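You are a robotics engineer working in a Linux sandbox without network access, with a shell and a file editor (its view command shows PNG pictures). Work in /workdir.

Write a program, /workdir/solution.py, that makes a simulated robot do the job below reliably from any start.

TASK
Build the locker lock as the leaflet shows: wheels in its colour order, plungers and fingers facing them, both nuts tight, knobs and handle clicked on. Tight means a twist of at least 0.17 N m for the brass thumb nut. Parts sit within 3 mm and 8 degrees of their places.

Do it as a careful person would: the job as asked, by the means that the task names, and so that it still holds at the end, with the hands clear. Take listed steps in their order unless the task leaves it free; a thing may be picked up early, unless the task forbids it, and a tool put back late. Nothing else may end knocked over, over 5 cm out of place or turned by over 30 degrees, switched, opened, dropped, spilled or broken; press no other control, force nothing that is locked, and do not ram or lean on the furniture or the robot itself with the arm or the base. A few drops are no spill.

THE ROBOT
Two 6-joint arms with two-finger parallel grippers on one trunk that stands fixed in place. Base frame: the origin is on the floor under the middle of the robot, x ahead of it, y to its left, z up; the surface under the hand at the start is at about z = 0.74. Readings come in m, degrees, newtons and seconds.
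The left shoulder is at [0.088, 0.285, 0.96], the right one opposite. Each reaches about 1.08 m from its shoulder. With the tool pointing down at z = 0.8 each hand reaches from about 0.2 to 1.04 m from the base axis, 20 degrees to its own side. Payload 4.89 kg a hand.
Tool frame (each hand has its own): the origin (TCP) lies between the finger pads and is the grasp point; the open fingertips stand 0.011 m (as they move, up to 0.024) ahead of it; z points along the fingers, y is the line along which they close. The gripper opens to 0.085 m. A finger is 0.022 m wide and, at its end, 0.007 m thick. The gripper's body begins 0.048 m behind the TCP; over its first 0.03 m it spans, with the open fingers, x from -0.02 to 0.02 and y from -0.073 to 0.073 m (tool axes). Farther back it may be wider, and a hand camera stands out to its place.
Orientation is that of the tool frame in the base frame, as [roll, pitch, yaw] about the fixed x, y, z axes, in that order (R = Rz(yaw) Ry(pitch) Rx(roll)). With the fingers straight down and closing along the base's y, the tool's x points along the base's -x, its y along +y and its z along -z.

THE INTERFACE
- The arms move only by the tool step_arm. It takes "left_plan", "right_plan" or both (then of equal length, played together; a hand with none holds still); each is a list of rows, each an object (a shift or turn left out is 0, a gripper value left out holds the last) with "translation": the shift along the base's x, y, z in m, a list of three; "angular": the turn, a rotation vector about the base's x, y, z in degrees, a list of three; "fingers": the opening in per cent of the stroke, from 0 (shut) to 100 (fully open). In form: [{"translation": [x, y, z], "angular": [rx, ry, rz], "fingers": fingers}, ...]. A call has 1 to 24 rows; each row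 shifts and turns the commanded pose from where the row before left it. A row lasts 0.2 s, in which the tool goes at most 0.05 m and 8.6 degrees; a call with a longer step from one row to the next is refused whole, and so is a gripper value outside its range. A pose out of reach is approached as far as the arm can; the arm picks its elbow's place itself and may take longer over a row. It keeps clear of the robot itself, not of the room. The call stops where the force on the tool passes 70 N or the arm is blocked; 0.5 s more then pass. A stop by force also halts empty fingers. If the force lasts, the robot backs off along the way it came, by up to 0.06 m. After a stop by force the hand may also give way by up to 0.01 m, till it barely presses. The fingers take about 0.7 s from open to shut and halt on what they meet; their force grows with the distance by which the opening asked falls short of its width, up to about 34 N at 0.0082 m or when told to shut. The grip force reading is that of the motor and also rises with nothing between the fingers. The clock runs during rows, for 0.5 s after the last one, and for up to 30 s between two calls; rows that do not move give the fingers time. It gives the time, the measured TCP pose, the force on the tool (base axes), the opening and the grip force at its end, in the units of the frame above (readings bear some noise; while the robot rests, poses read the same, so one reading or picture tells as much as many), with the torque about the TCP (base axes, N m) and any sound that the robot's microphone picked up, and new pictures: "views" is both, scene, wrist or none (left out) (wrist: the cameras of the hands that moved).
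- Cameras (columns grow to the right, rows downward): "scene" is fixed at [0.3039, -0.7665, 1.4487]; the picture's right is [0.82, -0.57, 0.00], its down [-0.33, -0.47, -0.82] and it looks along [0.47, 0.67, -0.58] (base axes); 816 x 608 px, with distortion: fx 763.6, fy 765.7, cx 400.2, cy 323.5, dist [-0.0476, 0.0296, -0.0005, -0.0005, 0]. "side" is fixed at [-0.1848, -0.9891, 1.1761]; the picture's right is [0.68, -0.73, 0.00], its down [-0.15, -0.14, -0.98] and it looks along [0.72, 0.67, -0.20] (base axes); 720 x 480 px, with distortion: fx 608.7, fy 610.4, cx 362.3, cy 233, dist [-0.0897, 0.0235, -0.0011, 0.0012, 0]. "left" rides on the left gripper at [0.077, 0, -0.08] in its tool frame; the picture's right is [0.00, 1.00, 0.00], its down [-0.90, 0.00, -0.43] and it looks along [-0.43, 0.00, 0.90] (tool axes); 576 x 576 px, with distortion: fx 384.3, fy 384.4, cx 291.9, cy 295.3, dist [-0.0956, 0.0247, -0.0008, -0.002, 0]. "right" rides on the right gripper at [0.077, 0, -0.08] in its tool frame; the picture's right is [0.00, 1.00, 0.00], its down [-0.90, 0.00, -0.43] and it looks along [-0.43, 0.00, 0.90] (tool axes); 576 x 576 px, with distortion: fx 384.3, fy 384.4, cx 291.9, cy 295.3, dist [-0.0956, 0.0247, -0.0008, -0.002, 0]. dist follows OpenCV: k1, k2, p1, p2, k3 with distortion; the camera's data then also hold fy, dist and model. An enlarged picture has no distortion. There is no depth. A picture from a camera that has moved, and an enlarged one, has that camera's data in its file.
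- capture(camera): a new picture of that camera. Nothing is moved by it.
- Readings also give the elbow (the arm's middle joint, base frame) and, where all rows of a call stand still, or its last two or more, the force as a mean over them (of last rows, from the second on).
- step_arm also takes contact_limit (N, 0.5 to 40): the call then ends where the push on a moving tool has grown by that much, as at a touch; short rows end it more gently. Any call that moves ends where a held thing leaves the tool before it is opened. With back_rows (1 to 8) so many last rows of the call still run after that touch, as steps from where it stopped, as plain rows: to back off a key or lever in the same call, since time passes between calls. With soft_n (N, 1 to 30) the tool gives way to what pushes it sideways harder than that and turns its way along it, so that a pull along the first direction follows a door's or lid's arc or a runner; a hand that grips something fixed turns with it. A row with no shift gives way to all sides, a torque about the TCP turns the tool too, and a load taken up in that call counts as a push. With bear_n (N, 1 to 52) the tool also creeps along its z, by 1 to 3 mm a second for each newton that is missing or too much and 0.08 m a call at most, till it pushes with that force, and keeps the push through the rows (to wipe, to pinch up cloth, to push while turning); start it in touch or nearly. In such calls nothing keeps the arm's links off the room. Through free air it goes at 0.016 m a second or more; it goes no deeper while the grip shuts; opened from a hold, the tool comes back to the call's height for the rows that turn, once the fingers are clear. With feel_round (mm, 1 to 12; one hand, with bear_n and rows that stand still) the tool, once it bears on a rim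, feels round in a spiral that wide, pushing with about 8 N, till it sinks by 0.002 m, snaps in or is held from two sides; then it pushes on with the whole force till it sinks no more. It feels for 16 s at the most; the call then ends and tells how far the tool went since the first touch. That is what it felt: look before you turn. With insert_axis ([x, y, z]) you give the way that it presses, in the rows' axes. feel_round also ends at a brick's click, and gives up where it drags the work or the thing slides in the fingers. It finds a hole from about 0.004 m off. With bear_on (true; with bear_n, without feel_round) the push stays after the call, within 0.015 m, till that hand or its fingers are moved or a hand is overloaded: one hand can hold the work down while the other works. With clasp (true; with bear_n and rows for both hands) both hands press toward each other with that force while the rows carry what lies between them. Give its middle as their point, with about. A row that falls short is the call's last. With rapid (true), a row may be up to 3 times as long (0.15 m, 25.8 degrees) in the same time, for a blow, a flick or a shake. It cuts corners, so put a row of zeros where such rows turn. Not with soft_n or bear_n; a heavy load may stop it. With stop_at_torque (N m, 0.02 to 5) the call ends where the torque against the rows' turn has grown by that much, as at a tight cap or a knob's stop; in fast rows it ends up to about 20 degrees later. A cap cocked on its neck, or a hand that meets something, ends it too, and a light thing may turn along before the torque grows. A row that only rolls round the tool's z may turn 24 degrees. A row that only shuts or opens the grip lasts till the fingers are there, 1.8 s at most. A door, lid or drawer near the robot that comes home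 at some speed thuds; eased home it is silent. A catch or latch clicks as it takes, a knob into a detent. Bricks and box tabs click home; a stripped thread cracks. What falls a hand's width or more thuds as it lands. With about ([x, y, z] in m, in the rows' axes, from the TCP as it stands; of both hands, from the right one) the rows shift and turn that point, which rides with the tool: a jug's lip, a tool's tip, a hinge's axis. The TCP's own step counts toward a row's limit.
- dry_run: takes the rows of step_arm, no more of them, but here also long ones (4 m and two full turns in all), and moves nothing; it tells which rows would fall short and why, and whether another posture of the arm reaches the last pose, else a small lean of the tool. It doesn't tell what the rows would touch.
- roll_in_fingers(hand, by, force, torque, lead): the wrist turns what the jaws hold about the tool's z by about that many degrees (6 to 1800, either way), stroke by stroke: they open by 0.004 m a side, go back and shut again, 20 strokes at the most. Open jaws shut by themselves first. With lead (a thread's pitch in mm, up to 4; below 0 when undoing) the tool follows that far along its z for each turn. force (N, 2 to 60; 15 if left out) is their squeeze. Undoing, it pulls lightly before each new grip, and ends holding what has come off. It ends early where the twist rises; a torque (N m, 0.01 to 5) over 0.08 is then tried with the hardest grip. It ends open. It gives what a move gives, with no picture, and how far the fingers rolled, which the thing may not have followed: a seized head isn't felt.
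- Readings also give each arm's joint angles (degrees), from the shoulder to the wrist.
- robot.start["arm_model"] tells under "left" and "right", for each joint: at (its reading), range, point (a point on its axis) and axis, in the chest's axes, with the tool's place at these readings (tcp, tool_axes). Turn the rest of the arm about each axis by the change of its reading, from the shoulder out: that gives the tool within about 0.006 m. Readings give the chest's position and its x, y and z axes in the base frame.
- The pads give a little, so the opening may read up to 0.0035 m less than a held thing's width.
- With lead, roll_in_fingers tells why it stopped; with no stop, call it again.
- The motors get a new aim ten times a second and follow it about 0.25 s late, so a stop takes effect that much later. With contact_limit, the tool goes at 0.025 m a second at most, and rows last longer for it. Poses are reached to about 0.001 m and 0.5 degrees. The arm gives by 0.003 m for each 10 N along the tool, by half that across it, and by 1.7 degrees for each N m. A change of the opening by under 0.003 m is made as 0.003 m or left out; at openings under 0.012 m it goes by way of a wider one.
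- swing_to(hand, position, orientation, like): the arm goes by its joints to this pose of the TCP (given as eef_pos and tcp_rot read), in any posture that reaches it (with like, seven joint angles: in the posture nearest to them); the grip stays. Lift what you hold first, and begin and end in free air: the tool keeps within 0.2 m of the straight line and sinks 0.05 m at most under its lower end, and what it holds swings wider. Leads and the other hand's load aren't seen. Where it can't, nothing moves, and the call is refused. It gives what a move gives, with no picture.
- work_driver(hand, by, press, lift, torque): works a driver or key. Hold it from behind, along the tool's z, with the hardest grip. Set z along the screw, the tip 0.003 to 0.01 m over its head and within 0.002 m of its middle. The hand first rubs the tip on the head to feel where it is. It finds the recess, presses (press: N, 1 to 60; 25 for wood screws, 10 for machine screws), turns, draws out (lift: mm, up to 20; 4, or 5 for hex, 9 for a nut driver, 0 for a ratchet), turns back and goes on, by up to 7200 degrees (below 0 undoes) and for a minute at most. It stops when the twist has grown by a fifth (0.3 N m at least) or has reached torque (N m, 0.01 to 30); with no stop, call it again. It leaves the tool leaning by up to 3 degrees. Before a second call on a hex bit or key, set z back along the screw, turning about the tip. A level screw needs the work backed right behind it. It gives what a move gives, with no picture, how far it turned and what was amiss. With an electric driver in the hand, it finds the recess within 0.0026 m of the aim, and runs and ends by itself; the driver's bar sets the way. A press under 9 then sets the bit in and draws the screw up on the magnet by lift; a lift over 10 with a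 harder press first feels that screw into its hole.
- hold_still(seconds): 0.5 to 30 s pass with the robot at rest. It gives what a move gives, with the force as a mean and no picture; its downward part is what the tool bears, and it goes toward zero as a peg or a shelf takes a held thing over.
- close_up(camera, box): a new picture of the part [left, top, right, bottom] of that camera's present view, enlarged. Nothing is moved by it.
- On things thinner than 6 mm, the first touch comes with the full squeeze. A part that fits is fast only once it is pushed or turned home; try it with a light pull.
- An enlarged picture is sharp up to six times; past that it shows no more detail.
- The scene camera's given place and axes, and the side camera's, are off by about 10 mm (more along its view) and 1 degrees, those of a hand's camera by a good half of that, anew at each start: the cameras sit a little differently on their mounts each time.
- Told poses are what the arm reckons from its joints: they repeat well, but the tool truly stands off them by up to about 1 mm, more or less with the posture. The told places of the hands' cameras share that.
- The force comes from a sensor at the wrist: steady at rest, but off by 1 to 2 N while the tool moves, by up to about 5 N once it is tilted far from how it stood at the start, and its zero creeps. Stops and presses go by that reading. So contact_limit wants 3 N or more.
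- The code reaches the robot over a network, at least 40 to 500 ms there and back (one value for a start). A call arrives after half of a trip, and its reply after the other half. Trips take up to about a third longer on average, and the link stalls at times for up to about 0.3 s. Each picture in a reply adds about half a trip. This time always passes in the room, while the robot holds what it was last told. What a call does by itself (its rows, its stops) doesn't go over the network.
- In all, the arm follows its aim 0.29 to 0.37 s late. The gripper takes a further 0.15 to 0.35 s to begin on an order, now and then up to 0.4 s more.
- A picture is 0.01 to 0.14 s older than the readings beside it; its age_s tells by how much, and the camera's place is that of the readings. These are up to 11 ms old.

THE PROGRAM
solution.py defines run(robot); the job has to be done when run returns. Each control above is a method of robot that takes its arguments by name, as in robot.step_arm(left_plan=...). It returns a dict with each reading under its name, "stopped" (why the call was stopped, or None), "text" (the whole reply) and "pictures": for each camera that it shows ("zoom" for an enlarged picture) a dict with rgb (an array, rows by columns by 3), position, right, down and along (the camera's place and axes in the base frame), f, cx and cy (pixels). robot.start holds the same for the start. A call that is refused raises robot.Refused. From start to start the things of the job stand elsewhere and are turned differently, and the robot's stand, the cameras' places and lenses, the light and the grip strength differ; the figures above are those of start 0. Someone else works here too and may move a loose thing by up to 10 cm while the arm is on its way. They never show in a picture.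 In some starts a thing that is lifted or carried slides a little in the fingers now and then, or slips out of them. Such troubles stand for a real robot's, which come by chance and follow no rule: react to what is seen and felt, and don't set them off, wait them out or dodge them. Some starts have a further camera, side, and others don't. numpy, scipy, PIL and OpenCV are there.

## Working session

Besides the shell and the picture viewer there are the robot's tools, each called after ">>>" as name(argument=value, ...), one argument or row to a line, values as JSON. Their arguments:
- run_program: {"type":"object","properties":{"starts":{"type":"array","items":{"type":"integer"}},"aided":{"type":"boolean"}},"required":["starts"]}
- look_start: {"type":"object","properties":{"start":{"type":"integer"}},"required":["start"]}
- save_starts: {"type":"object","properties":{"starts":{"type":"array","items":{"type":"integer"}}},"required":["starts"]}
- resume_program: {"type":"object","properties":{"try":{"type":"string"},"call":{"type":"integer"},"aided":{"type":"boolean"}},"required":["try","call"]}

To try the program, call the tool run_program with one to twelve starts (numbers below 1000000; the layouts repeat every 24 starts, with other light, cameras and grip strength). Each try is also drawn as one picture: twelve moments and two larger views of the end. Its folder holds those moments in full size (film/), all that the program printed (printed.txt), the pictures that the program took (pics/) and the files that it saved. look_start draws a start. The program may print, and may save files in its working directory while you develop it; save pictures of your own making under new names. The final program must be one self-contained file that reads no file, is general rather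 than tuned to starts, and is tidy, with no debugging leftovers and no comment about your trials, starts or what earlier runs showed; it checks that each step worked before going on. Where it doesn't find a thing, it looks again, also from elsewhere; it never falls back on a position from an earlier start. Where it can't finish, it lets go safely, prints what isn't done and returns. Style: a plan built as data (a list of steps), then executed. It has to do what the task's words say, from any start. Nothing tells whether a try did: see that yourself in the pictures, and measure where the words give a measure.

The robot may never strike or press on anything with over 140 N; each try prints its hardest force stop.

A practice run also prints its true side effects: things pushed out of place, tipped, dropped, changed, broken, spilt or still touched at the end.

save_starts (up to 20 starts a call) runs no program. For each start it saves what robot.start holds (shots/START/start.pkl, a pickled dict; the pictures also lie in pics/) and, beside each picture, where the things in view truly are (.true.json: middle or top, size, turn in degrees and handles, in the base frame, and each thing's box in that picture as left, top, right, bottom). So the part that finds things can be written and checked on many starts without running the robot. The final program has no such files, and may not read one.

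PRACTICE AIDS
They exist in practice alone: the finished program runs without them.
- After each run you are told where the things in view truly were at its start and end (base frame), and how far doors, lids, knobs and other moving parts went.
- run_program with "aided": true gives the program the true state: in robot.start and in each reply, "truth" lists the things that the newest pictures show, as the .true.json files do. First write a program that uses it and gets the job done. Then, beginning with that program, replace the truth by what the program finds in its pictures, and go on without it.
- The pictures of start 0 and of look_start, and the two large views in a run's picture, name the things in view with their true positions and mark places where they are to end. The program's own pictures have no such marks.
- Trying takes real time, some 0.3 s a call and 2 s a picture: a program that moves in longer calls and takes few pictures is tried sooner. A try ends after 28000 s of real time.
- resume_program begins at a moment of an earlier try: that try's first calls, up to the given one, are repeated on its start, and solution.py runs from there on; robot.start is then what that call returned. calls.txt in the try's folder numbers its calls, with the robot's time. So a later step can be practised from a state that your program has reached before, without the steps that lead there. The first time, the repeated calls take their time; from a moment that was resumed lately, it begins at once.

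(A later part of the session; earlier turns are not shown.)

```bash
cd /workdir; cat src/h_survey.py
```

```text
# ---------------------------------------------------------------- looking the table over

CLEARANCE = 11.0


@dataclass
class Stranger:
    """A patch on the table that is not yet accounted for."""
    spot: np.ndarray
    reach: np.ndarray  # half the size of a box that holds the whole thing
    area: float
    kinds: list  # what its colour allows it to be
    plain: bool  # whether it is seen whole and steeply enough to tell


class Lookout:
    """Uses the hand cameras to keep the bench up to date."""

    def __init__(self, bench, arms):
        self.bench, self.arms = bench, arms
        self.colours = None
        self.swerve = 0  # how far the cameras are turned from their usual bearings

    def detour(self, arm, start, goal, load):
        """The tool's poses at the bends of a way on which its load stays over bare table for as long as it can."""
        clutter = Relief(self.bench.things(but=load), int(min(load.kind.shape.radius, 30)) + 10)
        middle = apply(inverse(start), load.middle)
        first, last = apply(start, middle) * (1, 1, 0), apply(goal, middle) * (1, 1, 0)
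        bends = np.array([first, *((x, y * arm.side, 0) for x in range(580, 1000, 35) for y in range(-200, 560, 35))])
        gates = np.array([last, *(last + 115 * heading(np.arange(0, 360, 15)))])

        def cost(a, b):
            cluttered = clutter.under(a + np.linspace(0, 1, 60).reshape(-1, 1, 1, 1) * (b - a)) > TABLE_Z
            length = np.linalg.norm(b - a, axis=-1)
            return length * (1 + 10 * cluttered.mean(0)) + 30 * (length > 0)

        costs = cost(first, bends[:, None]) + cost(bends[:, None], gates) + cost(gates, last)
        bend, gate = np.unravel_index(costs.argmin(), costs.shape)
        spots = np.array([first, bends[bend], gates[gate]])
        gone = np.cumsum(np.linalg.norm(np.diff(spots, axis=0), axis=1))
        turns = [start, *arm.way(start, goal, 10)]
        level = min(apply(t, middle)[2] for t in (start, goal)) * UP
        return [arm.drawn_in(pose(spot + level, turns[round((len(turns) - 1) * length / (gone[-1] + 1e-6))][:3, :3]) @ pose(-middle))
                for spot, length, chosen in zip(spots[1:], gone, (bend, gate)) if chosen]

    def travel(self, arm, goal, opening=None, load=None):
        """Takes the hand, with the part that it may hold, to a pose, passing over whatever is or may be in the way."""
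        for other in self.arms:
            if other is not arm and goal is not arm.rest and apart(other.tool, other.rest) > 20:
                self.travel(other, other.rest)
        start = arm.aim
        points, bends = hand_points(round(arm.opening), round(opening or arm.opening)), [start, goal]
        if load:
            points = np.vstack([points, apply(inverse(start) @ load.at, load.kind.shape.skin(4))])
            bends[1:1] = self.detour(arm, start, goal, load)
        relief, poses = Relief(self.bench.things(but=load), 14, TABLE_Z + 21), []
        for leg in zip(bends, bends[1:]):
            level = min(t[2, 3] for t in leg)
            for _ in range(5):
                ends = [arm.drawn_in(raised(t, max(0.0, level - t[2, 3]))) for t in leg]
                lack = CLEARANCE - min(relief.room(t, points) for t in [ends[0], *arm.way(*ends, 10)])
                if lack <= 0:
                    break
                level = max(level + lack + 0.5, min(level + 2 * lack, max(t[2, 3] for t in leg)))
            poses += [ends[0], ends[0], ends[1], ends[1]]
        if not arm.move(*poses, goal, opening=opening, pace=30 if load else 46):
            raise Setback(f"the {arm.name} arm did not get where it was sent")

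    def hover(self, arm, eye, yaw=0.0, lean=0.0):
        self.travel(arm, arm.eye_at(eye, tool_axes(yaw, lean, bearing(eye - arm.shoulder))), opening=STROKE)

    def find_base(self, arm):
        for y in (50, 200, -100):
            self.hover(arm, np.array([650, y, TABLE_Z + 360]))
            view = arm.look()
            match, at = max((search(view, BASE, [flat(830, y, TABLE_Z + z, yaw) for yaw in range(-130, -49, 2)], 220, 4.0)[0]
                             for z in (-14, 0, 14)), key=lambda item: item[0])
            if match > 0.22:
                self.bench.base = flat(*at[:2, 3], TABLE_Z, yaw_of(at))
                return
        raise Stuck("the lock's base is nowhere to be seen")

    def calibrate(self, arm):
        """Finds how the camera really sits on the hand, from the finger pads and four views of the base."""
        base, outward = self.bench.base, bearing(self.bench.base[:3, 3] - arm.shoulder)
        self.hover(arm, apply(base, (-20 * arm.side, -200, 340)))
        views = [arm.look()]
        axes = tool_axes(outward + 120, 12, outward)
        self.travel(arm, arm.drawn_in(pose(apply(base, (-40 * arm.side, 0, FLOOR)) - 115 * axes[:, 2], axes)))
        for roll in (0, 120, 120):
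            arm.roll(roll)
            views.append(arm.look())

        def placed(x):
            mount = arm.told_mount @ nudged(np.eye(4), x[:6])
            return [inverse(v.tool @ mount) @ nudged(base, x[6:]) for v in views] + [inverse(mount)] * len(views)

        def seeming_shift(view):
            found = [search(view, BASE, [raised(base, z)], 50, 2.5)[0] for z in range(-28, 29, 7)]
            return (max(found, key=lambda item: item[0])[1] - base)[:3, 3]

        x, sights = np.zeros(12), [(v, BASE, 2.0, ()) for v in views]
        effects = np.vstack([np.c_[-v.camera[:3, :3], np.eye(3, 2)] for v in views])
        x[[0, 1, 2, 6, 7]] = np.linalg.lstsq(effects, np.concatenate([seeming_shift(v) for v in views]), rcond=None)[0]
        x += fit(sights, lambda more: placed(x + more), (6, 6, 12, 0.5, 0.5, 0.5, 20, 20, 0, 0, 0, 5), np.repeat((8, 6, 4, 3, 2), 2))
        x += fit(sights + [(v, PADS, 0.25, ()) for v in views], lambda more: placed(x + more),
                 (6, 6, 12, 1, 1, 1, 20, 20, 2, 0.2, 0.2, 5), np.repeat((4, 3, 2, 1.5, 1, 0.7, 0.5, 0.3, 0.2), 2))
        if min(v.support(BASE, v.camera @ at) for v, at in zip(views, placed(x))) < 0.62 or abs(x[8]) > 4:
            raise Setback(f"the {arm.name} camera's pictures do not agree")
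        print(arm.name, "calibration", x)  #D
        arm.mount, arm.doubt = arm.told_mount @ nudged(np.eye(4), x[:6]), 1.5
        if BASE not in self.bench.fixtures:
            self.bench.base = self.bench.table = self.bench.fixtures[BASE] = nudged(base, x[6:] * (1, 1, 0, 0, 0, 1))
        arm.offset = arm.offset + (self.bench.base - nudged(base, x[6:]))[:3, 3]

    def true_arm(self, arm, part=None):
        """Corrects the arm's reckoning in its present posture by a look at a fitted part, or else at the base."""
        shape, at = (part.kind.shape, part.at) if part else (BASE, self.bench.base)
        view = arm.look(around(shape, at, 0) if part else None)
        screens = [(p.kind.shape, p.at) for p in self.bench.parts if p is not part]
        fits = [refine([view], shape, shifted(at, (x, y, 0)), (3, 3, 0, 0, 0, 0), COARSE[3:], screens, 0.7 if part else 1.5)
                for x, y in itertools.product(either_way(0, 2.2), repeat=2)]
        seen = max(fits, key=lambda there: view.support(shape, there, screens) - apart(there, at) / 200)
        print("  hub" if part else "  base", difference(seen, at)[:2], view.support(shape, seen, screens))  #D
        if view.support(shape, seen, screens) > 0.6:
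            arm.offset = arm.offset + 0.85 * (at - seen)[:3, 3]

    def find_table(self, arm):
        """The wall runs along the table's left edge, where the left arm has to mind it."""
        self.hover(arm, apply(self.bench.base, (-300, -300, 360)), yaw=30)
        view = arm.look()
        table = refine([view], TABLE, self.bench.table, (80, 80, 0, 0, 0, 0), (40, 20, 10, 5, 3), step=2.0)
        print("table", table[:3, 3], view.support(TABLE, table))  #D
        self.bench.table = table
        arm.wall = table @ flat(TABLE.low[0] - 12, 0, 0, 90)

    def find_leaflet(self, arm):
        for x in (-20, -130, 70):
            self.hover(arm, apply(self.bench.base, (x, -150, 330)), lean=22)
            view, at = arm.look(), self.bench.base @ flat(0, 230, 0) @ LEAFLET_STANCE
            for span in (170, 40, 20):
                at = search(view, LEAFLET, [nudged(at, (0, 0, 0, 0, 0, a)) for a in range(-8, 9, 2)], span, 3.0)[0][1]
            at = refine([view], LEAFLET, at, (20, 20, 0, 0, 0, 5), (10, 6, 4, 4, 3, 2, 2, 1.5, 1), step=2.0)
            print("leaflet", at[:3, 3], view.support(LEAFLET, at))  #D
            if view.support(LEAFLET, at) > 0.5:
                self.bench.fixtures[LEAFLET_STAND] = at @ inverse(LEAFLET_STANCE)
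                yield at

    def read_leaflet(self, arm):
        """Takes the wheels' colours from the leaflet's third panel."""
        for at in self.find_leaflet(arm):
            self.hover(arm, apply(self.bench.base, (0, -130, 330)), lean=44)
            at = refine([arm.look()], LEAFLET, at, (6, 6, 0, 0, 0, 1), (4, 3, 2, 1.5, 1), step=2.0)
            drawn = apply(at, np.array(DRAWN_WHEELS)[:, None] + corners((-3.5, -1, 0), (3.5, 1, 0)))
            seen = np.median(tones(arm.look(drawn.reshape(-1, 3)).colours(drawn)), axis=1)[:, :2]
            print(seen.ravel())  #D
            for order in itertools.permutations(DRAWN_TONES):
                cast = seen - [DRAWN_TONES[colour] for colour in order]
                if np.linalg.norm(cast - cast.mean(0), axis=1).max() < 0.33:
                    self.colours = order
                    return
        raise Stuck("the leaflet cannot be read")

    def strangers(self, view):
        """The patches on the table that look like parts and are none of the known ones, the largest first."""
        on_table = cv2.erode(view.shadow([(TABLE, self.bench.table)], 0), np.ones((15, 15))) > 0
        free = on_table & (view.shadow([(view.hand, view.tool), *self.bench.things()], 4) == 0)
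        for uv, tone in sorted(patches(view, free), key=lambda patch: -len(patch[0])):
            points = view.on_level(uv, TABLE_Z + 10)
            spot = (points.min(0) + points.max(0)) / 2
            area = len(uv) / view.scale(spot) ** 2
            kinds = [kind for kind in KINDS.values() if may_show(kind, tone)]
            if area > 70 and kinds and sample(view.shadow(self.bench.things(), 5), uv).mean() < 0.5:
                margin = 45 if KINDS["cam"] in kinds and abs(tone[2]) < 0.7 and area < 700 else 16
                plain = view.shows(uv).all() and apart(pose(spot), view.camera) < 1.2 * (view.camera[2, 3] - TABLE_Z)
                yield Stranger(spot, np.ptp(points, axis=0) / 2 + (margin, margin, 14), area, kinds, plain)

    def scan(self, arm):
        """Adds the new parts in the camera's view to the bench; gives the strangers that it could not make out."""
        unclear = []
        for s in self.strangers(arm.look()):
            found = s.plain and recognise(arm.look(corners(s.spot - s.reach, s.spot + s.reach)), s.kinds, s.spot, s.area)
            print("  patch", s.spot[:2], round(s.area), found and (found[0].name, found[1][:2, 3], round(yaw_of(found[1]))))  #D
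            if not found:
                unclear.append(s)
            elif not self.bench.covers(apply(found[1], found[0].shape.middle)):
                self.bench.add(*found)
        return unclear

    def stand_over(self, spot, aside=0.0, height=260.0):
        """Brings the nearer arm's camera over a spot, aside of the arm's line by an angle; gives that arm."""
        arm = min(self.arms, key=lambda a: np.linalg.norm(spot - a.shoulder))
        yaw = bearing(spot - arm.shoulder) + aside * arm.side + self.swerve
        self.hover(arm, spot - 0.35 * height * heading(yaw) + height * UP, yaw, lean=8.0)
        return arm

    def survey(self):
        """Scans the whole table, then the unclear spots while parts are missing; gives what stays unclear."""
        unclear = []
        for arm in sorted(self.arms, key=lambda a: -apart(a.tool, a.rest)):
            for x, y, yaw, lean in ((110, -80, 0, 15), (125, -255, 0, 0), (370, -260, 10, 0), (370, -80, 10, 15)):
                self.hover(arm, apply(self.bench.table, (-x * arm.side, y, 360)), yaw * arm.side + self.swerve, lean)
                unclear += self.scan(arm)
        for aside, s in itertools.product((55, -40), unclear):
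            if self.bench.missing() & set(s.kinds) and not self.bench.covers(s.spot):
                self.scan(self.stand_over(s.spot, aside))
        return [s for s in unclear if not self.bench.covers(s.spot)]

    def examine(self, kind, spot, span):
        """(evidence, pose) for a part that lies anyhow near a spot, from three sides; unless that is plain, twice."""
        height, found = max(210.0, 2 * kind.shape.radius), (0.0, None)
        for _ in range(2):
            reach = np.array([span, span, 10]) + kind.shape.radius * np.array([1, 1, 0.3])
            views = [self.stand_over(spot, aside, height).look(corners(spot - reach, spot + reach)) for aside in (-90, 0, 90)]
            evidence, at = locate(views, kind, spot, span, self.bench.things())
            middle = apply(at, kind.shape.middle)
            print("  examine", kind.name, spot, round(span), evidence, middle, lean_of(at), yaw_of(at))  #D
            found = max((found[0] - 0.1, found[1]), (evidence, at), key=lambda item: item[0])
            if evidence < 0.4 or (evidence > 0.8 and np.linalg.norm((middle - spot)[:2]) < 20):
                break
            spot, span = middle, 18
        return found

    def haunts(self, kind):
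        """(spot, span) wherever a missing part may be: round where it was last seen, then anywhere on the table or the base."""
        near = np.r_[self.bench.last_seen.get(kind, self.bench.base[:, 3])[:2], TABLE_Z]
        along = np.clip(apply(inverse(self.bench.base), near)[0], -135, 135) + np.arange(-270, 271, 90)
        stretches = [(apply(self.bench.base, (x, 0, 36)), 58) for x in along if abs(x) < 200]

        def between(spots, least, most):
            ranked = sorted(spots, key=lambda item: np.linalg.norm(item[0] - near))
            return [item for item in ranked if least <= np.linalg.norm(item[0] - near) < most]

        def likely(strangers):
            return [(s.spot, 10 + kind.shape.radius) for s in strangers if kind in s.kinds or self.swerve]

        strangers = [s for aside in (0, 70) for s in self.strangers(self.stand_over(near, aside, 330).look())]
        yield from between(likely(strangers), 0, 220) + between(stretches, 0, 220)
        yield from between(likely(self.survey()), 0, np.inf) + between(stretches, 220, np.inf)

    def seek(self, kind):
        """Finds a missing part. A plain sighting counts at once, a fainter one only after rounds from other sides."""
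        best = (0.0, None)
        for self.swerve, enough in ((0, 0.52), (25, 0.48), (-25, 0.44)):
            done = []
            for spot, span in self.haunts(kind):
                if kind in self.bench.missing() and all(np.linalg.norm(spot - other) > 15 for other in done):
                    best = max(best, self.examine(kind, spot, span), key=lambda item: item[0])
                    done.append(spot)
                if best[0] > 0.58:
                    break
            if kind in self.bench.missing() and best[0] > enough:
                self.bench.add(kind, best[1])
            if self.bench.loose(kind):
                return
        raise Stuck(f"a {kind.name} is nowhere to be found")

    def look_in_place(self, kind, place):
        """A part that went missing close to its place may have fallen right into it."""
        if kind in self.bench.last_seen and apart(pose(self.bench.last_seen[kind]), place) < 50:
            self.bench.add(kind, place)
            self.review(self.bench.parts[-1:], least_support=0.66)

    def review(self, parts, least_support=0.5):
        """Looks at fitted parts from two sides; one that is not true to its place counts as loose or lost again."""
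        views = {part: [] for part in parts}
        for arm in sorted(self.arms, key=lambda a: -apart(a.tool, a.rest)):
            self.hover(arm, apply(self.bench.base, (-10 - 60 * arm.side, -70, 300)))
            self.true_arm(arm)
            for part in parts:
                views[part].append(arm.look(around(part.kind.shape, part.at, 8)))
        for part, pair in views.items():
            kind, others = part.kind, self.bench.things(but=part)
            seen = refine(pair, kind.shape, part.at, (2, 2, 2, 0, 0, 3 * bool(kind.period)), COARSE[2:], others)
            marked = [turned_to_mark(view, kind, seen) for view in pair if kind.mark]
            spins = [wrap(yaw_of(at) - yaw_of(seen)) for at in marked if at is not None]
            seen = seen @ flat(0, 0, 0, min(spins, key=abs, default=0))
            off = difference(seen, part.at)
            print("  review", kind.name, off, np.round(spins), [round(v.support(kind.shape, seen, others), 2) for v in pair])  #D
            if min(view.support(kind.shape, seen, others) for view in pair) < least_support:
                self.bench.lose(part)
            elif np.linalg.norm(off[:3]) > 2.4 or abs(off[5]) > 4.5:
                part.at, part.fitted = seen, False

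    def confirm(self, arm, part):
        """Corrects a loose part's pose from close by; tells whether it is still there."""
        kind, was, others = part.kind, part.at, self.bench.things(but=part)
        view = arm.look(around(kind.shape, was, 12))
        if lean_of(was) < 0.01:
            fits = likely_poses(view, kind, np.r_[part.middle[:2], was[2, 3]], 8)
            at = max(fits, key=lambda item: item[0] - abs(wrap(yaw_of(item[1]) - yaw_of(was))) / 4000)[1]
            period = kind.period or 1e-6
            at = at @ flat(0, 0, 0, period * round(wrap(yaw_of(was) - yaw_of(at)) / period))
        else:
            at = refine([view], kind.shape, was, (2, 2, 0, 0, 0, 0), COARSE[2:], others)
        marked = turned_to_mark(view, kind, at) if kind.mark else None
        part.at = right_way_up([view], kind, at) if marked is None else marked
        print("  confirm", kind.name, view.support(kind.shape, at, others), difference(part.at, was), marked is not None)  #D
        return view.support(kind.shape, at, others) > 0.5
```

```bash
cd /workdir; cat src/i_work.py src/g_plan.py
```

```text
# ---------------------------------------------------------------- moving one part

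NUT_TORQUE = 0.26  # N m; 0.17 counts as tight
THREAD_LEAD = 1.0
# Where a part that catches is tried, one after the other: along x, along y, and how far its rim is turned.
PECKS = [(0, 0, 0), (0, 0, 0), (0, 0.9, 0), (0, 0, 1.3), (0, 0, -1.3), (0, -0.9, 0), (0.9, 0, 0), (-0.9, 0, 0),
         (0, 0, 3), (0, 0, -3), *(1.8 * heading(every(60, 30)))]


class Handling:
    """One move of one part, from the last look at it till the hand is clear again."""

    def __init__(self, lookout, move):
        self.lookout, self.bench = lookout, lookout.bench
        self.arm, self.part, self.grasp, self.place = move.arm, move.part, move.grasp, move.place
        self.kind, self.shape = move.part.kind, move.part.kind.shape
        self.grip = inverse(move.grasp.come)  # the part's pose in the tool's frame
        self.support = np.inf  # how well the picture bore that pose out, once it has been measured
        self.on_level = (1.5, 1.5, 0, 0, 0, 3 if self.kind.period else 0)
        self.in_sight = True  # whether the part is known to be where the bench has it

    def tool_for(self, at, over=0.0):
        return raised(at, over) @ inverse(self.grip)

    def height(self):
        """How far the part still is over its place."""
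        return (self.arm.tool @ self.grip - self.place.at)[2, 3]

    def holding(self):
        return not self.in_sight and self.arm.opening > 2.5 and self.arm.reading("finger_force") > 10

    def run(self):
        """Makes the move. Come what may, the hand ends empty and clear, and a part that is not in sight counts as lost."""
        print("MOVE", self.kind.name, self.arm.name, self.place.finish, 180 - lean_of(self.grasp.come), self.grasp.opening, "rough" * self.grasp.rough)  #D
        try:
            self.approach()
            if self.grasp.width:
                self.transfer()
            else:
                self.drag()
        finally:
            if not self.in_sight:
                self.withdraw()
                self.bench.lose(self.part)

    def transfer(self):
        """Takes the part to its place, or back if that goes wrong."""
        origin = Place(self.part.at, fall=10)
        self.take()
        try:
            self.deliver()
        except Setback:
            if self.holding() and apart(self.part.at, origin.at) > 5:
                self.place, self.grasp = origin, replace(self.grasp, rough=True)
                self.deliver()
            raise

    def drag(self):
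        """Presses on the part with the shut fingertips and, once the push has built up, slides it to its place."""
        arm, tool = self.arm, self.tool_for(self.part.at)
        self.in_sight = False
        arm.move(raised(tool, RUN_IN), raised(tool, -8), pace=5, contact_limit=4)
        if abs((arm.tool - tool)[2, 3]) > 5:
            raise Setback(f"the top of the {self.kind.name} is not felt where it was seen")
        pause, end = [arm.tool] * 4, shifted(arm.tool, (self.place.at - self.part.at)[:3, 3])
        arm.move(*pause, end, pace=5, bear_n=10, insert_axis=[0, 0, -1])
        print("  dragged", difference(arm.tool, tool), arm.force)  #D

    def approach(self):
        arm, part, was = self.arm, self.part, self.part.at
        self.lookout.travel(arm, arm.drawn_in(self.tool_for(was) @ pose(-STAND_OFF * UP)), opening=self.grasp.opening)
        self.in_sight = self.lookout.confirm(arm, part)
        if not self.in_sight or apart(part.at, was) > 5 or np.linalg.norm(difference(part.at, was)[3:]) > 10:
            raise Setback(f"the {self.kind.name} is not as it was last seen")

    def take(self):
        """Grips the part and, while it still stands on a known level, measures how it sits in the fingers."""
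        arm, part, tool = self.arm, self.part, self.tool_for(self.part.at)
        self.in_sight = False
        if not arm.move(*(arm.drawn_in(tool @ pose(-back * UP)) for back in (40, RUN_IN, 2, 0)), pace=5, idle=2, contact_limit=6):
            if np.linalg.norm((arm.tool - tool)[:3, 3]) > 1.5:
                raise Setback(f"the fingers met something on their way to the {self.kind.name}")
            arm.move(raised(arm.tool, 0.8))
        arm.fingers(0)
        if abs(arm.opening - self.grasp.width) > 5 or not self.holding():
            raise Setback(f"the fingers shut to {arm.opening:.0f} mm on the {self.kind.name}")
        self.grip = inverse(self.grasp.held)
        if lean_of(tool @ self.grip) < 0.1 and not self.grasp.rough:
            view = arm.look(around(self.shape, tool @ self.grip, 4))
            aside = view.tool[:3, 1] * (1, 1, 0)
            centred = shifted(tool @ self.grip, aside * (aside @ ((view.tool - tool) @ self.grip)[:3, 3]))
            swing = yaw_of(self.grasp.come @ self.grip)
            starts = [centred @ flat(0, 0, 0, -left) for left in np.linspace(0, swing, int(abs(swing) / 2) + 1)]
            fits = [refine([view], self.shape, start, self.on_level, COARSE if starts[1:] else FINE) for start in starts]
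            at = max(fits, key=lambda at: view.support(self.shape, at))
            marked = turned_to_mark(view, self.kind, at) if self.kind.mark else None
            part.at = marked if marked is not None and abs(difference(marked, at)[5]) < 12 else at
            self.grip, self.support = inverse(view.tool) @ part.at, max(view.support(self.shape, at), 0.7)
            print("  taken", arm.opening, view.support(self.shape, part.at), difference(part.at, centred), marked is not None)  #D

    def deliver(self):
        aside, over, spin = self.place.misfit(self.part)
        turnable = not self.kind.period or abs(spin) * self.shape.radius < 400
        if self.place.finish and aside < 4 and over < self.place.depth - 2 and turnable:
            spins = np.linspace(spin, 0, int(abs(spin) / 8) + 2)[1:]
            self.arm.move(*(self.tool_for(self.place.at @ flat(0, 0, over + 0.3, a)) for a in spins), contact_limit=10)
        else:
            self.carry()
        if not self.lower():
            self.carry()
            if not self.lower(tolerance=3):
                raise Setback(f"the {self.kind.name} does not go down to its place")
        if self.place.finish == "screw":
            self.screw()
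        elif self.place.finish == "click":
            self.click()
        tall = np.ptp(apply(self.place.at, self.shape.hull())[:, 2]) > 80  # a search from above would knock it over
        standing = (tall or not self.grasp.rough) and self.height() < 3
        self.let_go()
        if self.place.finish:
            self.inspect()
        else:
            self.in_sight = standing and self.lookout.confirm(self.arm, self.part)

    def has_slid(self):
        """Looks at the part in the fingers; if it sits otherwise than was thought, takes that over and says so."""
        view = self.arm.look(around(self.shape, self.arm.tool @ self.grip, 8))
        was = view.tool @ self.grip
        print("  held", self.arm.opening, self.support, view.support(self.shape, was))  #D
        if view.support(self.shape, was) > self.support - 0.12:
            return False
        pads = view.tool @ pose(15 * UP)
        axes = np.array([np.cross(view.tool[:3, 1], was[:3, 2]), view.tool[:3, 1], was[:3, 2]])
        spread = (4, 4, 4, 8 * (self.shape is COVER), 8, 8 * bool(self.kind.period))
        fits = [(0.0, was), (0.04, refine([view], self.shape, was, self.on_level, COARSE))]
        reaches = (10, 7, 5, 4, *COARSE) if self.shape.radius > 50 else COARSE
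        for x, z, pitch in itertools.product((-4, 0, 4), (-5, 0, 5), (-12, 0, 12)):
            start = pads @ pose((x, 0, z), turn((0, pitch, 0))) @ inverse(pads) @ was
            at = refine([view], self.shape, start, spread, reaches, axes=axes)
            fits.append((0.08 * (self.support < np.inf) + gap_between(self.kind, at, was) / 300, at))
        at = max(fits, key=lambda item: view.support(self.shape, item[1]) - item[0])[1]
        print("  slid", view.support(self.shape, at), difference(at, was))  #D
        if view.support(self.shape, at) < 0.66 * min(self.support, 0.9):
            if self.place.finish:
                raise Setback(f"the {self.kind.name} cannot be made out in the fingers")
            return False
        self.grip, self.support = inverse(view.tool) @ at, max(view.support(self.shape, at), 0.7)
        return gap_between(self.kind, at, was) > 1.5

    def carry(self):
        """Lifts the part clear and brings it just over where it starts to slide on."""
        arm, part, place = self.arm, self.part, self.place
        hub = next((p for p in self.bench.parts if place.finish == "click" and p.fitted and p.distance(place.at[:3, 3]) < -3), None)
        sunk = -Relief(self.bench.things(but=part), 3).room(arm.tool @ self.grip, self.shape.skin(4))
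        try:
            if not arm.move(arm.drawn_in(raised(arm.aim, max(15, sunk + 4))), pace=5, idle=0, contact_limit=15):
                raise Setback(f"the {self.kind.name} did not come up")
            for _ in range(3):
                part.at = arm.aim @ self.grip
                if place.finish and not arm.reaches(self.tool_for(place.at, place.depth), 0.5):
                    raise Setback(f"the {self.kind.name} cannot be fitted as it is held now")
                over = place.depth + (38 if hub else CLEARANCE)
                self.lookout.travel(arm, arm.drawn_in(self.tool_for(place.at, over)), load=part)
                if not self.holding():
                    raise Setback(f"the {self.kind.name} slipped out of the fingers")
                if self.grasp.rough or not self.has_slid():
                    break
        finally:
            part.at = arm.tool @ self.grip
        if place.finish:
            self.lookout.true_arm(arm, hub)
        arm.move(*(self.tool_for(place.at, place.depth + gap) for gap in (7, 2)), pace=5, idle=2, contact_limit=7)
        print("  aimed", difference(arm.tool @ self.grip, place.at))  #D

    def lower(self, tolerance=1.5):
        """Lets the part down by touch, trying round about if it catches; tells whether it got to its place."""
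        arm, place, opening = self.arm, self.place, round(self.arm.opening)
        room = Relief(self.bench.things(but=self.part), 1).room(self.tool_for(place.at), hand_points(opening, opening + 6))
        rest = place.proud + (np.clip(2 - room, 0, place.fall) if room < 0 else 0)
        pecks = [flat(x, y, 0, np.degrees(rim / self.shape.radius)) for x, y, rim in PECKS if self.kind.period or not rim]
        middle, stalls, lowest = self.grip, 0, self.height()
        while stalls < len(pecks) and self.holding():
            self.grip = middle @ inverse(pecks[stalls])
            if stalls > 1:
                arm.move(raised(arm.tool, 1.5), self.tool_for(place.at, self.height() + 1.5), contact_limit=12)
            arm.move(self.tool_for(place.at, rest - 1), pace=2.5, contact_limit=10 if stalls else 7)
            print("  lowered", difference(arm.tool @ self.grip, place.at), arm.force, stalls)  #D
            if self.height() < rest + 1.5 or not place.finish:
                break
            if self.height() < lowest - 1.2:
                middle, stalls = self.grip, 0
            stalls, lowest = stalls + 1, min(lowest, self.height())
        else:
            self.grip = middle
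        if not self.holding():
            raise Setback(f"the {self.kind.name} slipped out of the fingers")
        return self.height() < rest + tolerance or not place.finish

    def screw(self):
        """Runs the nut down and tightens it, with the tool on the stud's axis."""
        arm, place = self.arm, self.place
        level = self.height() + (place.at @ self.grasp.held)[2, 3]
        on_axis = pose(np.r_[(arm.tool @ self.grip)[:2, 3], level], tool_axes(yaw_of(arm.tool[:3, :3] @ DOWN)))
        if np.linalg.norm(difference(on_axis, arm.tool)) > 2:
            arm.fingers(self.grasp.opening)
            arm.move(on_axis, pace=2, contact_limit=6)
        for _ in range(5):
            tight = arm.screw(1800, NUT_TORQUE, THREAD_LEAD)
            view = arm.look(around(self.shape, place.at, 10))
            gap = max(np.arange(0, place.proud + 2, 0.5), key=lambda gap: view.support(
                self.shape, refine([view], self.shape, raised(place.at, gap), self.on_level, FINE[3:])) - gap / 100)
            print("  screwed", tight, gap, self.height())  #D
            if tight and gap < 2.2:
                return
            if tight:
                arm.screw(-200, NUT_TORQUE, -THREAD_LEAD)
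            elif self.height() > gap + 1.5:
                arm.fingers(self.grasp.opening)
                arm.move(raised(arm.tool, gap + 0.7 - self.height()), pace=2, contact_limit=6)
        raise Setback("a nut does not run down tight")

    def click(self):
        """Presses the part home till it is heard to snap or withstands a light pull."""
        arm = self.arm
        for push in (24, 32, 40):
            arm.move(raised(arm.tool, -push), pace=2, contact_limit=push)
            heard = arm.reply.get("heard", "")
            print("  pressed", heard, self.height(), arm.force)  #D
            arm.lag = np.zeros(6)
            if "snap" in heard or "click" in heard or not arm.move(raised(arm.tool, 8), pace=1, contact_limit=4):
                return
        raise Setback(f"the {self.kind.name} does not click on")

    def let_go(self):
        arm = self.arm
        arm.move(raised(arm.tool, 0.3), idle=0)
        arm.fingers(max(self.grasp.width + 6, arm.opening, 13))
        self.part.at = self.place.at
        arm.move(arm.aim @ pose(-RUN_IN * UP), arm.drawn_in(arm.aim @ pose(-STAND_OFF * UP)), pace=14)

    def inspect(self):
        """Checks that the part sits in its place."""
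        part, others = self.part, self.bench.things(but=self.part)
        view = self.arm.look(around(self.shape, part.at, 10))
        at = refine([view], self.shape, part.at, self.on_level, screens=others)
        print("  left", difference(at, part.at), view.support(self.shape, at, others))  #D
        if view.support(self.shape, at, others) < 0.5 or apart(at, part.at) > (2 if self.place.finish == "seat" else 4):
            raise Setback(f"the {self.kind.name} is not where it was left")
        self.in_sight = part.fitted = True

    def withdraw(self):
        """Sets down whatever the hand still holds, right where it is, and backs away."""
        arm = self.arm
        if self.holding():
            arm.move(raised(arm.tool, TABLE_Z + 10 - arm.tool[2, 3]), pace=4, contact_limit=6)
            arm.move(raised(arm.tool, 0.5), idle=0)
            arm.fingers(arm.opening + 10)
        arm.move(arm.drawn_in(arm.tool @ pose(-40 * UP)), pace=10)


# ---------------------------------------------------------------- choosing grasps

SPARE = 5.0  # between each open pad and the part
STAND_OFF = 65.0  # how far back the hand waits while it looks at a part
RUN_IN = 25.0  # how far it comes straight along the fingers
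MOST_PITCH = 48
REGRASP_COST = 4.0
UPRIGHT_REACH = 875.0  # how far from its shoulder a hand works with the fingers straight down


@dataclass
class Place:
    """Where a part is to end."""
    at: np.ndarray
    depth: float = 20.0  # how far it comes straight down to get there
    lean: float = 90.0  # the most that the tool may lean
    fall: float = 0.0  # how far it may be left to slide down by itself, where the fingers cannot follow
    proud: float = 0.0  # how far short it comes to rest until it is made fast
    finish: str = None  # how it is fitted; None for a spot on the table

    def misfit(self, part):
        """How far a part stands aside of this place, over it, and turned from it."""
        period = part.kind.period or 360
        spin = (yaw_of(inverse(self.at) @ part.at) + period / 2) % period - period / 2
        return apart(part.at, self.at) + lean_of(part.at) / 4, (part.at - self.at)[2, 3], spin * (not part.kind.spins_freely)


@dataclass
class Grasp:
    come: np.ndarray  # the tool's pose in the part's frame as the fingers shut
    held: np.ndarray  # the same while the part is carried
    leave: np.ndarray  # the tool's pose in the place's frame as the fingers open
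    width: float  # 0 where the shut fingertips only press on the part
    opening: float
    cost: float
    rough: bool = False  # good only for putting the part on the table, to be looked at anew


@dataclass
class Move:
    cost: float
    part: Part
    arm: Arm
    grasp: Grasp
    place: Place


@functools.lru_cache(None)
def tool_over(hold, top, pitch, cant):
    """The tool's pose over a part's axis, as deep as the hold allows and with the pads' lowest corner close to the axis."""
    tip, half = fingertip(hold.width), hold.width / 2 + SPARE + 7.5
    tool = pose(rotation=turn((0, pitch, 0)) @ DOWN)
    corner = 11 * np.sign(pitch)
    tool = shifted(tool, (corner * (1 - abs(pitch) / 50), 0, 0) - apply(tool, (-corner, 0, tip)))
    canted = pose((max(hold.low, 0) + top) / 2 * UP, turn((cant, 0, 0)))
    lowest = apply(canted @ tool, corners((-11, -half, tip), (11, half, tip)))[:, 2].min()
    return canted @ raised(tool, (hold.low - lowest) / canted[2, 2])


@functools.lru_cache
def upright_grasps(kind):
    """Grasps with which a part can be fitted or set down."""
    grasps, top = [], kind.shape.high[2]
    for hold in kind.holds:
        for pitch, yaw, along in itertools.product(either_way(*range(0, MOST_PITCH + 1, 6)), hold.bearings, hold.along):
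            spot = flat(along, 0, 0, yaw)
            skin = apply(inverse(spot @ tool_over(hold, top, pitch, 0)), kind.shape.skin(3))
            if hand_shape(hold.width + 4).distance(skin).min() < 0.8:
                continue
            for cant, skew in itertools.product(hold.cants, hold.skews):
                come = spot @ flat(0, 0, 0, skew) @ tool_over(hold, top, pitch, cant)
                held = spot @ tool_over(hold, top, pitch, 0 if hold.squares_up else cant)
                opening = (hold.width + 30 * abs(heading(skew)[1])) / heading(skew)[0] + 2 * SPARE
                cost = hold.cost + abs(pitch) / 12 + abs(cant) / 2.5 + abs(skew) / 6 + (along / 22) ** 2
                grasps.append(Grasp(come, held, held, hold.width, opening, cost))
    return grasps


def pinches(part):
    """(tool pose in the part's frame, width, cost) wherever a part, as it lies, offers the pads two opposite faces."""
    skin = part.kind.shape.skin(1.5 if part.kind.shape.radius < 50 else 4)
    skin = apply(part.at, skin)
    centre, lie = skin.mean(0), bearing(part.at[:3, 2 if abs(part.at[2, 2]) < 0.95 else 0])
    for yaw, pitch, cant in itertools.product(every(15), either_way(0, 18, 32, 42, 50), either_way(0, 20)):
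        axes = turn((lie + yaw) * UP) @ turn((cant, 0, 0)) @ turn((0, pitch, 0)) @ DOWN
        points = (skin - centre) @ axes
        for aside in either_way(0, 6, 12, 18):
            x, y, z = points[np.abs(points[:, 0] - aside) < 12.5].T
            rocked = y + 0.15 * np.array([x, -x, z, -z])
            for depth in (6, 9, 13, 18, 24, 31) if len(z) else ():
                tip = z.min() + depth
                between, gripped = y[z < tip + 1.5], rocked[:, (np.abs(x - aside) < 8.5) & (z < tip - 4.5)]
                width = np.ptp(between)
                end = centre + axes @ (aside, between.min() + width / 2, tip)
                if width > 70 or end[2] - np.abs(axes[2]) @ (11, width / 2 + 11, 0) < TABLE_Z + 1:
                    break
                if gripped.size and np.ptp(gripped, axis=1).min() > 0.975 * width - 0.5:
                    tool = pose(end - fingertip(width) * axes[:, 2], axes)
                    if CAMERA_AND_WRIST.distance(apply(inverse(tool), skin)).min() > 0:
                        yield inverse(part.at) @ tool, width, abs(aside) / 6 + abs(cant) / 8 + 30 / depth


def rough_grasps(part):
    """Grasps of a part that lies anyhow; they leave it upright or, where the hand cannot, on some other face."""
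    grasps, kind = [], part.kind
    hull, camera = kind.shape.hull(), CAMERA_AND_WRIST.hull()
    rests, steady = kind.shape.rests()
    leans = np.minimum(lean_of(rests), 180 - lean_of(rests) * kind.reversible)
    as_it_is = np.array([gap_between(kind, rest, pose(rotation=part.at[:3, :3]), spun=True) < 4 for rest in rests])
    to_come = (leans > 1) * (12 + 12 * (as_it_is | (leans > lean_of(part.at) + 10))) + leans / 10
    for come, width, cost in pinches(part):
        opening = max(round(width + 8), 14)
        hand = apply(come, np.vstack([camera, hand_shape(opening).hull()]))
        for most in (36, 42, MOST_PITCH):
            tilts = np.maximum(180 - lean_of(rests @ come) - most, 0)
            costs = to_come + 5 * tilts / steady + 30 * (tilts > 0.75 * steady)
            best = costs.argmin()
            end = pose(rotation=turn(tilts[best] * heading(bearing((rests[best] @ come)[:3, 2]) + 90))) @ rests[best]
            foot = apply(end, hull)[:, 2].min()
            drop = max(0.0, foot + 2 - apply(end, hand)[:, 2].min())
            grasps.append(Grasp(come, come, raised(end @ come, drop - foot), width, opening, cost + costs[best] + drop / 2, True))
    return grasps


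def strain(arm, tools, rise, most_slant=67):
    """What each tool pose costs the arm; infinite where it, or the way up or back from it, is out of reach."""
    posture = arm.posture(tools)
    sight = (tools[..., :3, :3] @ (arm.mount[:3, 3] - 20 * UP))
    slant = np.degrees(np.arccos(sight[..., 2] / np.linalg.norm(sight, axis=-1)))
    cost = (posture.roll / 160) ** 4 + np.maximum(slant - 42, 0) / 8 + np.maximum(20 - posture.slack, 0) / 12
    reached = arm.reaches(tools, 4) & arm.reaches(raised(tools, rise), 2.5) & arm.reaches(tools @ pose(-RUN_IN * UP), 1)
    return np.where(reached & (slant < most_slant) & (lean_of(tools) > 127), cost, np.inf)


class Planner:
    """Finds a move of one part with one of the given grasps.

    After setbacks it varies its choice, so that the same move is not tried over and over.
    """

    def __init__(self, bench, arms, part, grasps, setbacks=0):
        self.bench, self.arms, self.part, self.grasps, self.setbacks = bench, arms, part, grasps, setbacks
        self.tight, self.wide = (Relief(bench.things(but=part), margin) for margin in (1, 4))
        self.rough = grasps[0].rough
        whim = np.random.default_rng(setbacks).random(len(grasps)) * max(setbacks - 1, 0)
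        tools = part.at @ np.array([g.come for g in grasps])
        self.pick_costs = {arm: [g.cost for g in grasps] + whim + strain(arm, tools, 15) for arm in arms}
        self.pick_crowding = functools.lru_cache(None)(self.pick_crowding)

    def crowding(self, tool, *openings):
        hand = hand_points(*(round(opening) for opening in openings))
        if self.wide.room(tool, hand) > 0.9:
            return 0.0
        return 1.5 if self.tight.room(tool, hand) > 0.9 else np.inf

    def pick_crowding(self, index):
        """What the things round the part add to a grasp's cost; infinite if the hand or the swinging part would hit one."""
        grasp, worst = self.grasps[index], 0.0
        tool = self.part.at @ grasp.come
        swing = yaw_of(grasp.come @ inverse(grasp.held))
        for share in (0.4, 0.7, 1) if abs(swing) > 5 else ():
            swung = pose(tool[:3, 3], turn(share * swing * UP)) @ pose(-tool[:3, 3]) @ self.part.at
            if self.wide.room(swung, self.part.kind.shape.skin(6)) < -2:
                return np.inf
        for back in (0, 12, 25, 45):
            if worst < np.inf:
                worst = max(worst, self.crowding(tool @ pose(-back * UP), grasp.width, grasp.opening))
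        return worst

    def move_to(self, place):
        """The cheapest move straight to a place, or None."""
        kind = self.part.kind
        anyhow = self.rough and kind.shape.radius < 40
        yaws = every(45 if anyhow else 15 if kind.spins_freely else kind.period or 360)
        tools = np.array([place.at @ flat(0, 0, 0, yaw) for yaw in yaws])[:, None] @ np.array([g.leave for g in self.grasps])
        best = None
        for arm in self.arms:
            costs = self.pick_costs[arm] + strain(arm, tools, place.depth + 8, 90 if self.rough else 67)
            costs[180 - lean_of(tools) > place.lean + 0.5] = np.inf
            for end, index in zip(*np.unravel_index(np.argsort(costs, axis=None), costs.shape)):
                if costs[end, index] >= (best.cost if best else np.inf):
                    break
                grasp, cost = self.grasps[index], costs[end, index] + self.pick_crowding(index)
                if cost < np.inf:
                    cost += self.crowding(raised(tools[end, index], place.fall), grasp.width, grasp.width + 2 * SPARE)
                if cost < (best.cost if best else np.inf):
                    best = Move(cost, self.part, arm, grasp, replace(place, at=tools[end, index] @ inverse(grasp.held)))
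        return best

    def free_spots(self, near):
        """Poses on the near half of the table with room all round, the handiest first."""
        roomy = Relief(self.bench.things(but=self.part), 40 if self.rough else 22)
        spots = [self.bench.base @ flat(x, y, 0, yaw) for x in range(-300, 301, 20) for y in range(-290, -100, 20)
                 for yaw in every(30)]
        spots.sort(key=lambda at: apart(at, near) + 0.3 * apart(at, self.part.at) + abs(wrap(yaw_of(at) - yaw_of(near))))
        free = (at for at in spots if roomy.room(at, self.part.kind.shape.skin(6)) > -0.5)
        return itertools.islice(free, 12 * self.setbacks, None)

    def move_aside(self):
        """The cheapest move to a free spot, or None."""
        moves = [self.move_to(Place(spot)) for spot in itertools.islice(self.free_spots(self.part.at), 0, 700, 61)]
        return min(filter(None, moves), key=lambda move: move.cost + apart(move.place.at, self.part.at) / 100, default=None)

    def move_towards(self, goal):
        """The move straight to the goal or, if that is awkward, to a spot from which it is easy; or None."""
        direct = self.move_to(goal)
        if direct and direct.cost < REGRASP_COST:
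            return direct
        for spot in itertools.islice(self.free_spots(goal.at), 0, 300, 5):
            first = self.move_to(Place(spot))
            second = first and Planner(self.bench, self.arms, Part(self.part.kind, spot), self.grasps).move_to(goal)
            if second:
                first.cost += second.cost + REGRASP_COST
                return direct if direct and direct.cost < first.cost else first
        return direct


def drag_clear(bench, arms, part):
    """The move that slides a part, under the shut fingertips, to where its sides are free and in reach; or None."""
    shape = part.kind.shape
    skin = apply(part.at, shape.skin(4))
    tight, *roomy = (Relief(bench.things(but=part), margin) for margin in (0, 10, 18, 40))
    foot = skin[:, 2].min()

    def skin_near(spot, radius):
        return skin[np.linalg.norm((skin - spot)[:, :2], axis=1) < radius]

    def rubs(shift):
        return (tight.under(skin + shift) > skin[:, 2] + 2).sum()

    def cost(shift):
        waist = skin_near(part.middle, 40) + shift
        hemmed_in = np.mean([(relief.under(waist) > foot + 3) | (tight.under(waist) < foot - 3) for relief in roomy])
        propped = tight.under(skin + shift).max() > foot + 3
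        off_table = TABLE.distance(around(shape, inverse(bench.table) @ shifted(part.at, shift), 25) * (1, 1, 0)).max() > 0
        stretch = min(np.linalg.norm((part.middle + shift - arm.shoulder)[:2]) for arm in arms)
        return hemmed_in + propped / 5 + 9 * off_table + max(stretch - UPRIGHT_REACH, 0) / 150 + np.linalg.norm(shift) / 2500

    def presses():
        for along, pitch, yaw in itertools.product(either_way(*np.arange(0, shape.radius, 65)), either_way(0, 15, 30), every(15)):
            spot = apply(part.at, shape.middle + (along, 0, 0))
            top = flat(*spot[:2], skin_near(spot, 12)[:, 2].max(), yaw)
            tool = top @ pose(rotation=turn((0, pitch, 0)) @ DOWN) @ pose((11 * np.sign(pitch), 0, -fingertip(0)))
            yield abs(along) / 65 + abs(pitch) / 10, tool

    lengthwise = bearing(part.at[:3, 0])
    shifts = sorted((far * heading(lengthwise + a) for far in (30, 50, 90, 150, 220, 300) for a in every(5)), key=cost)
    for shift in itertools.takewhile(lambda s: cost(s) < cost(0), shifts):
        if all(rubs(t * shift) <= 1.5 * rubs(0) + 2 for t in np.arange(1, 31) / 30):
            options = [(effort + strain(arm, tool, 30) + strain(arm, shifted(tool, shift), 30), arm, inverse(part.at) @ tool)
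                       for effort, tool in presses() for arm in arms]
            for effort, arm, come in sorted((o for o in options if o[0] < np.inf), key=lambda option: option[0]):
                if all(tight.room(shifted(part.at @ come, t * shift), hand_points(0)) > 1 for t in np.linspace(0, 1, 16)):
                    return Move(effort, part, arm, Grasp(come, come, come, 0, 0, 0, True), Place(shifted(part.at, shift)))
    return None


def next_move(bench, arms, part, goal, setbacks):
    """A move that brings a part on: towards its goal, if any, else to a free spot, else a neighbour away, else a drag."""
    def towards():
        upright = lean_of(part.at) < 45
        return goal and upright and Planner(bench, arms, part, upright_grasps(part.kind), setbacks).move_towards(goal)

    def aside(which=part):
        grasps = rough_grasps(which)
        return grasps and Planner(bench, arms, which, grasps, setbacks).move_aside()

    neighbours = [p for p in bench.parts if p is not part and not p.fitted and p.distance(part.middle) < 40]
    means = [aside, towards] if setbacks > 1 and bench.over_base(part.middle) else [towards, aside]
    means += [functools.partial(aside, p) for p in sorted(neighbours, key=lambda p: p.distance(part.middle))]
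    return next(filter(None, (plan() for plan in means)), None) or drag_clear(bench, arms, part)
```

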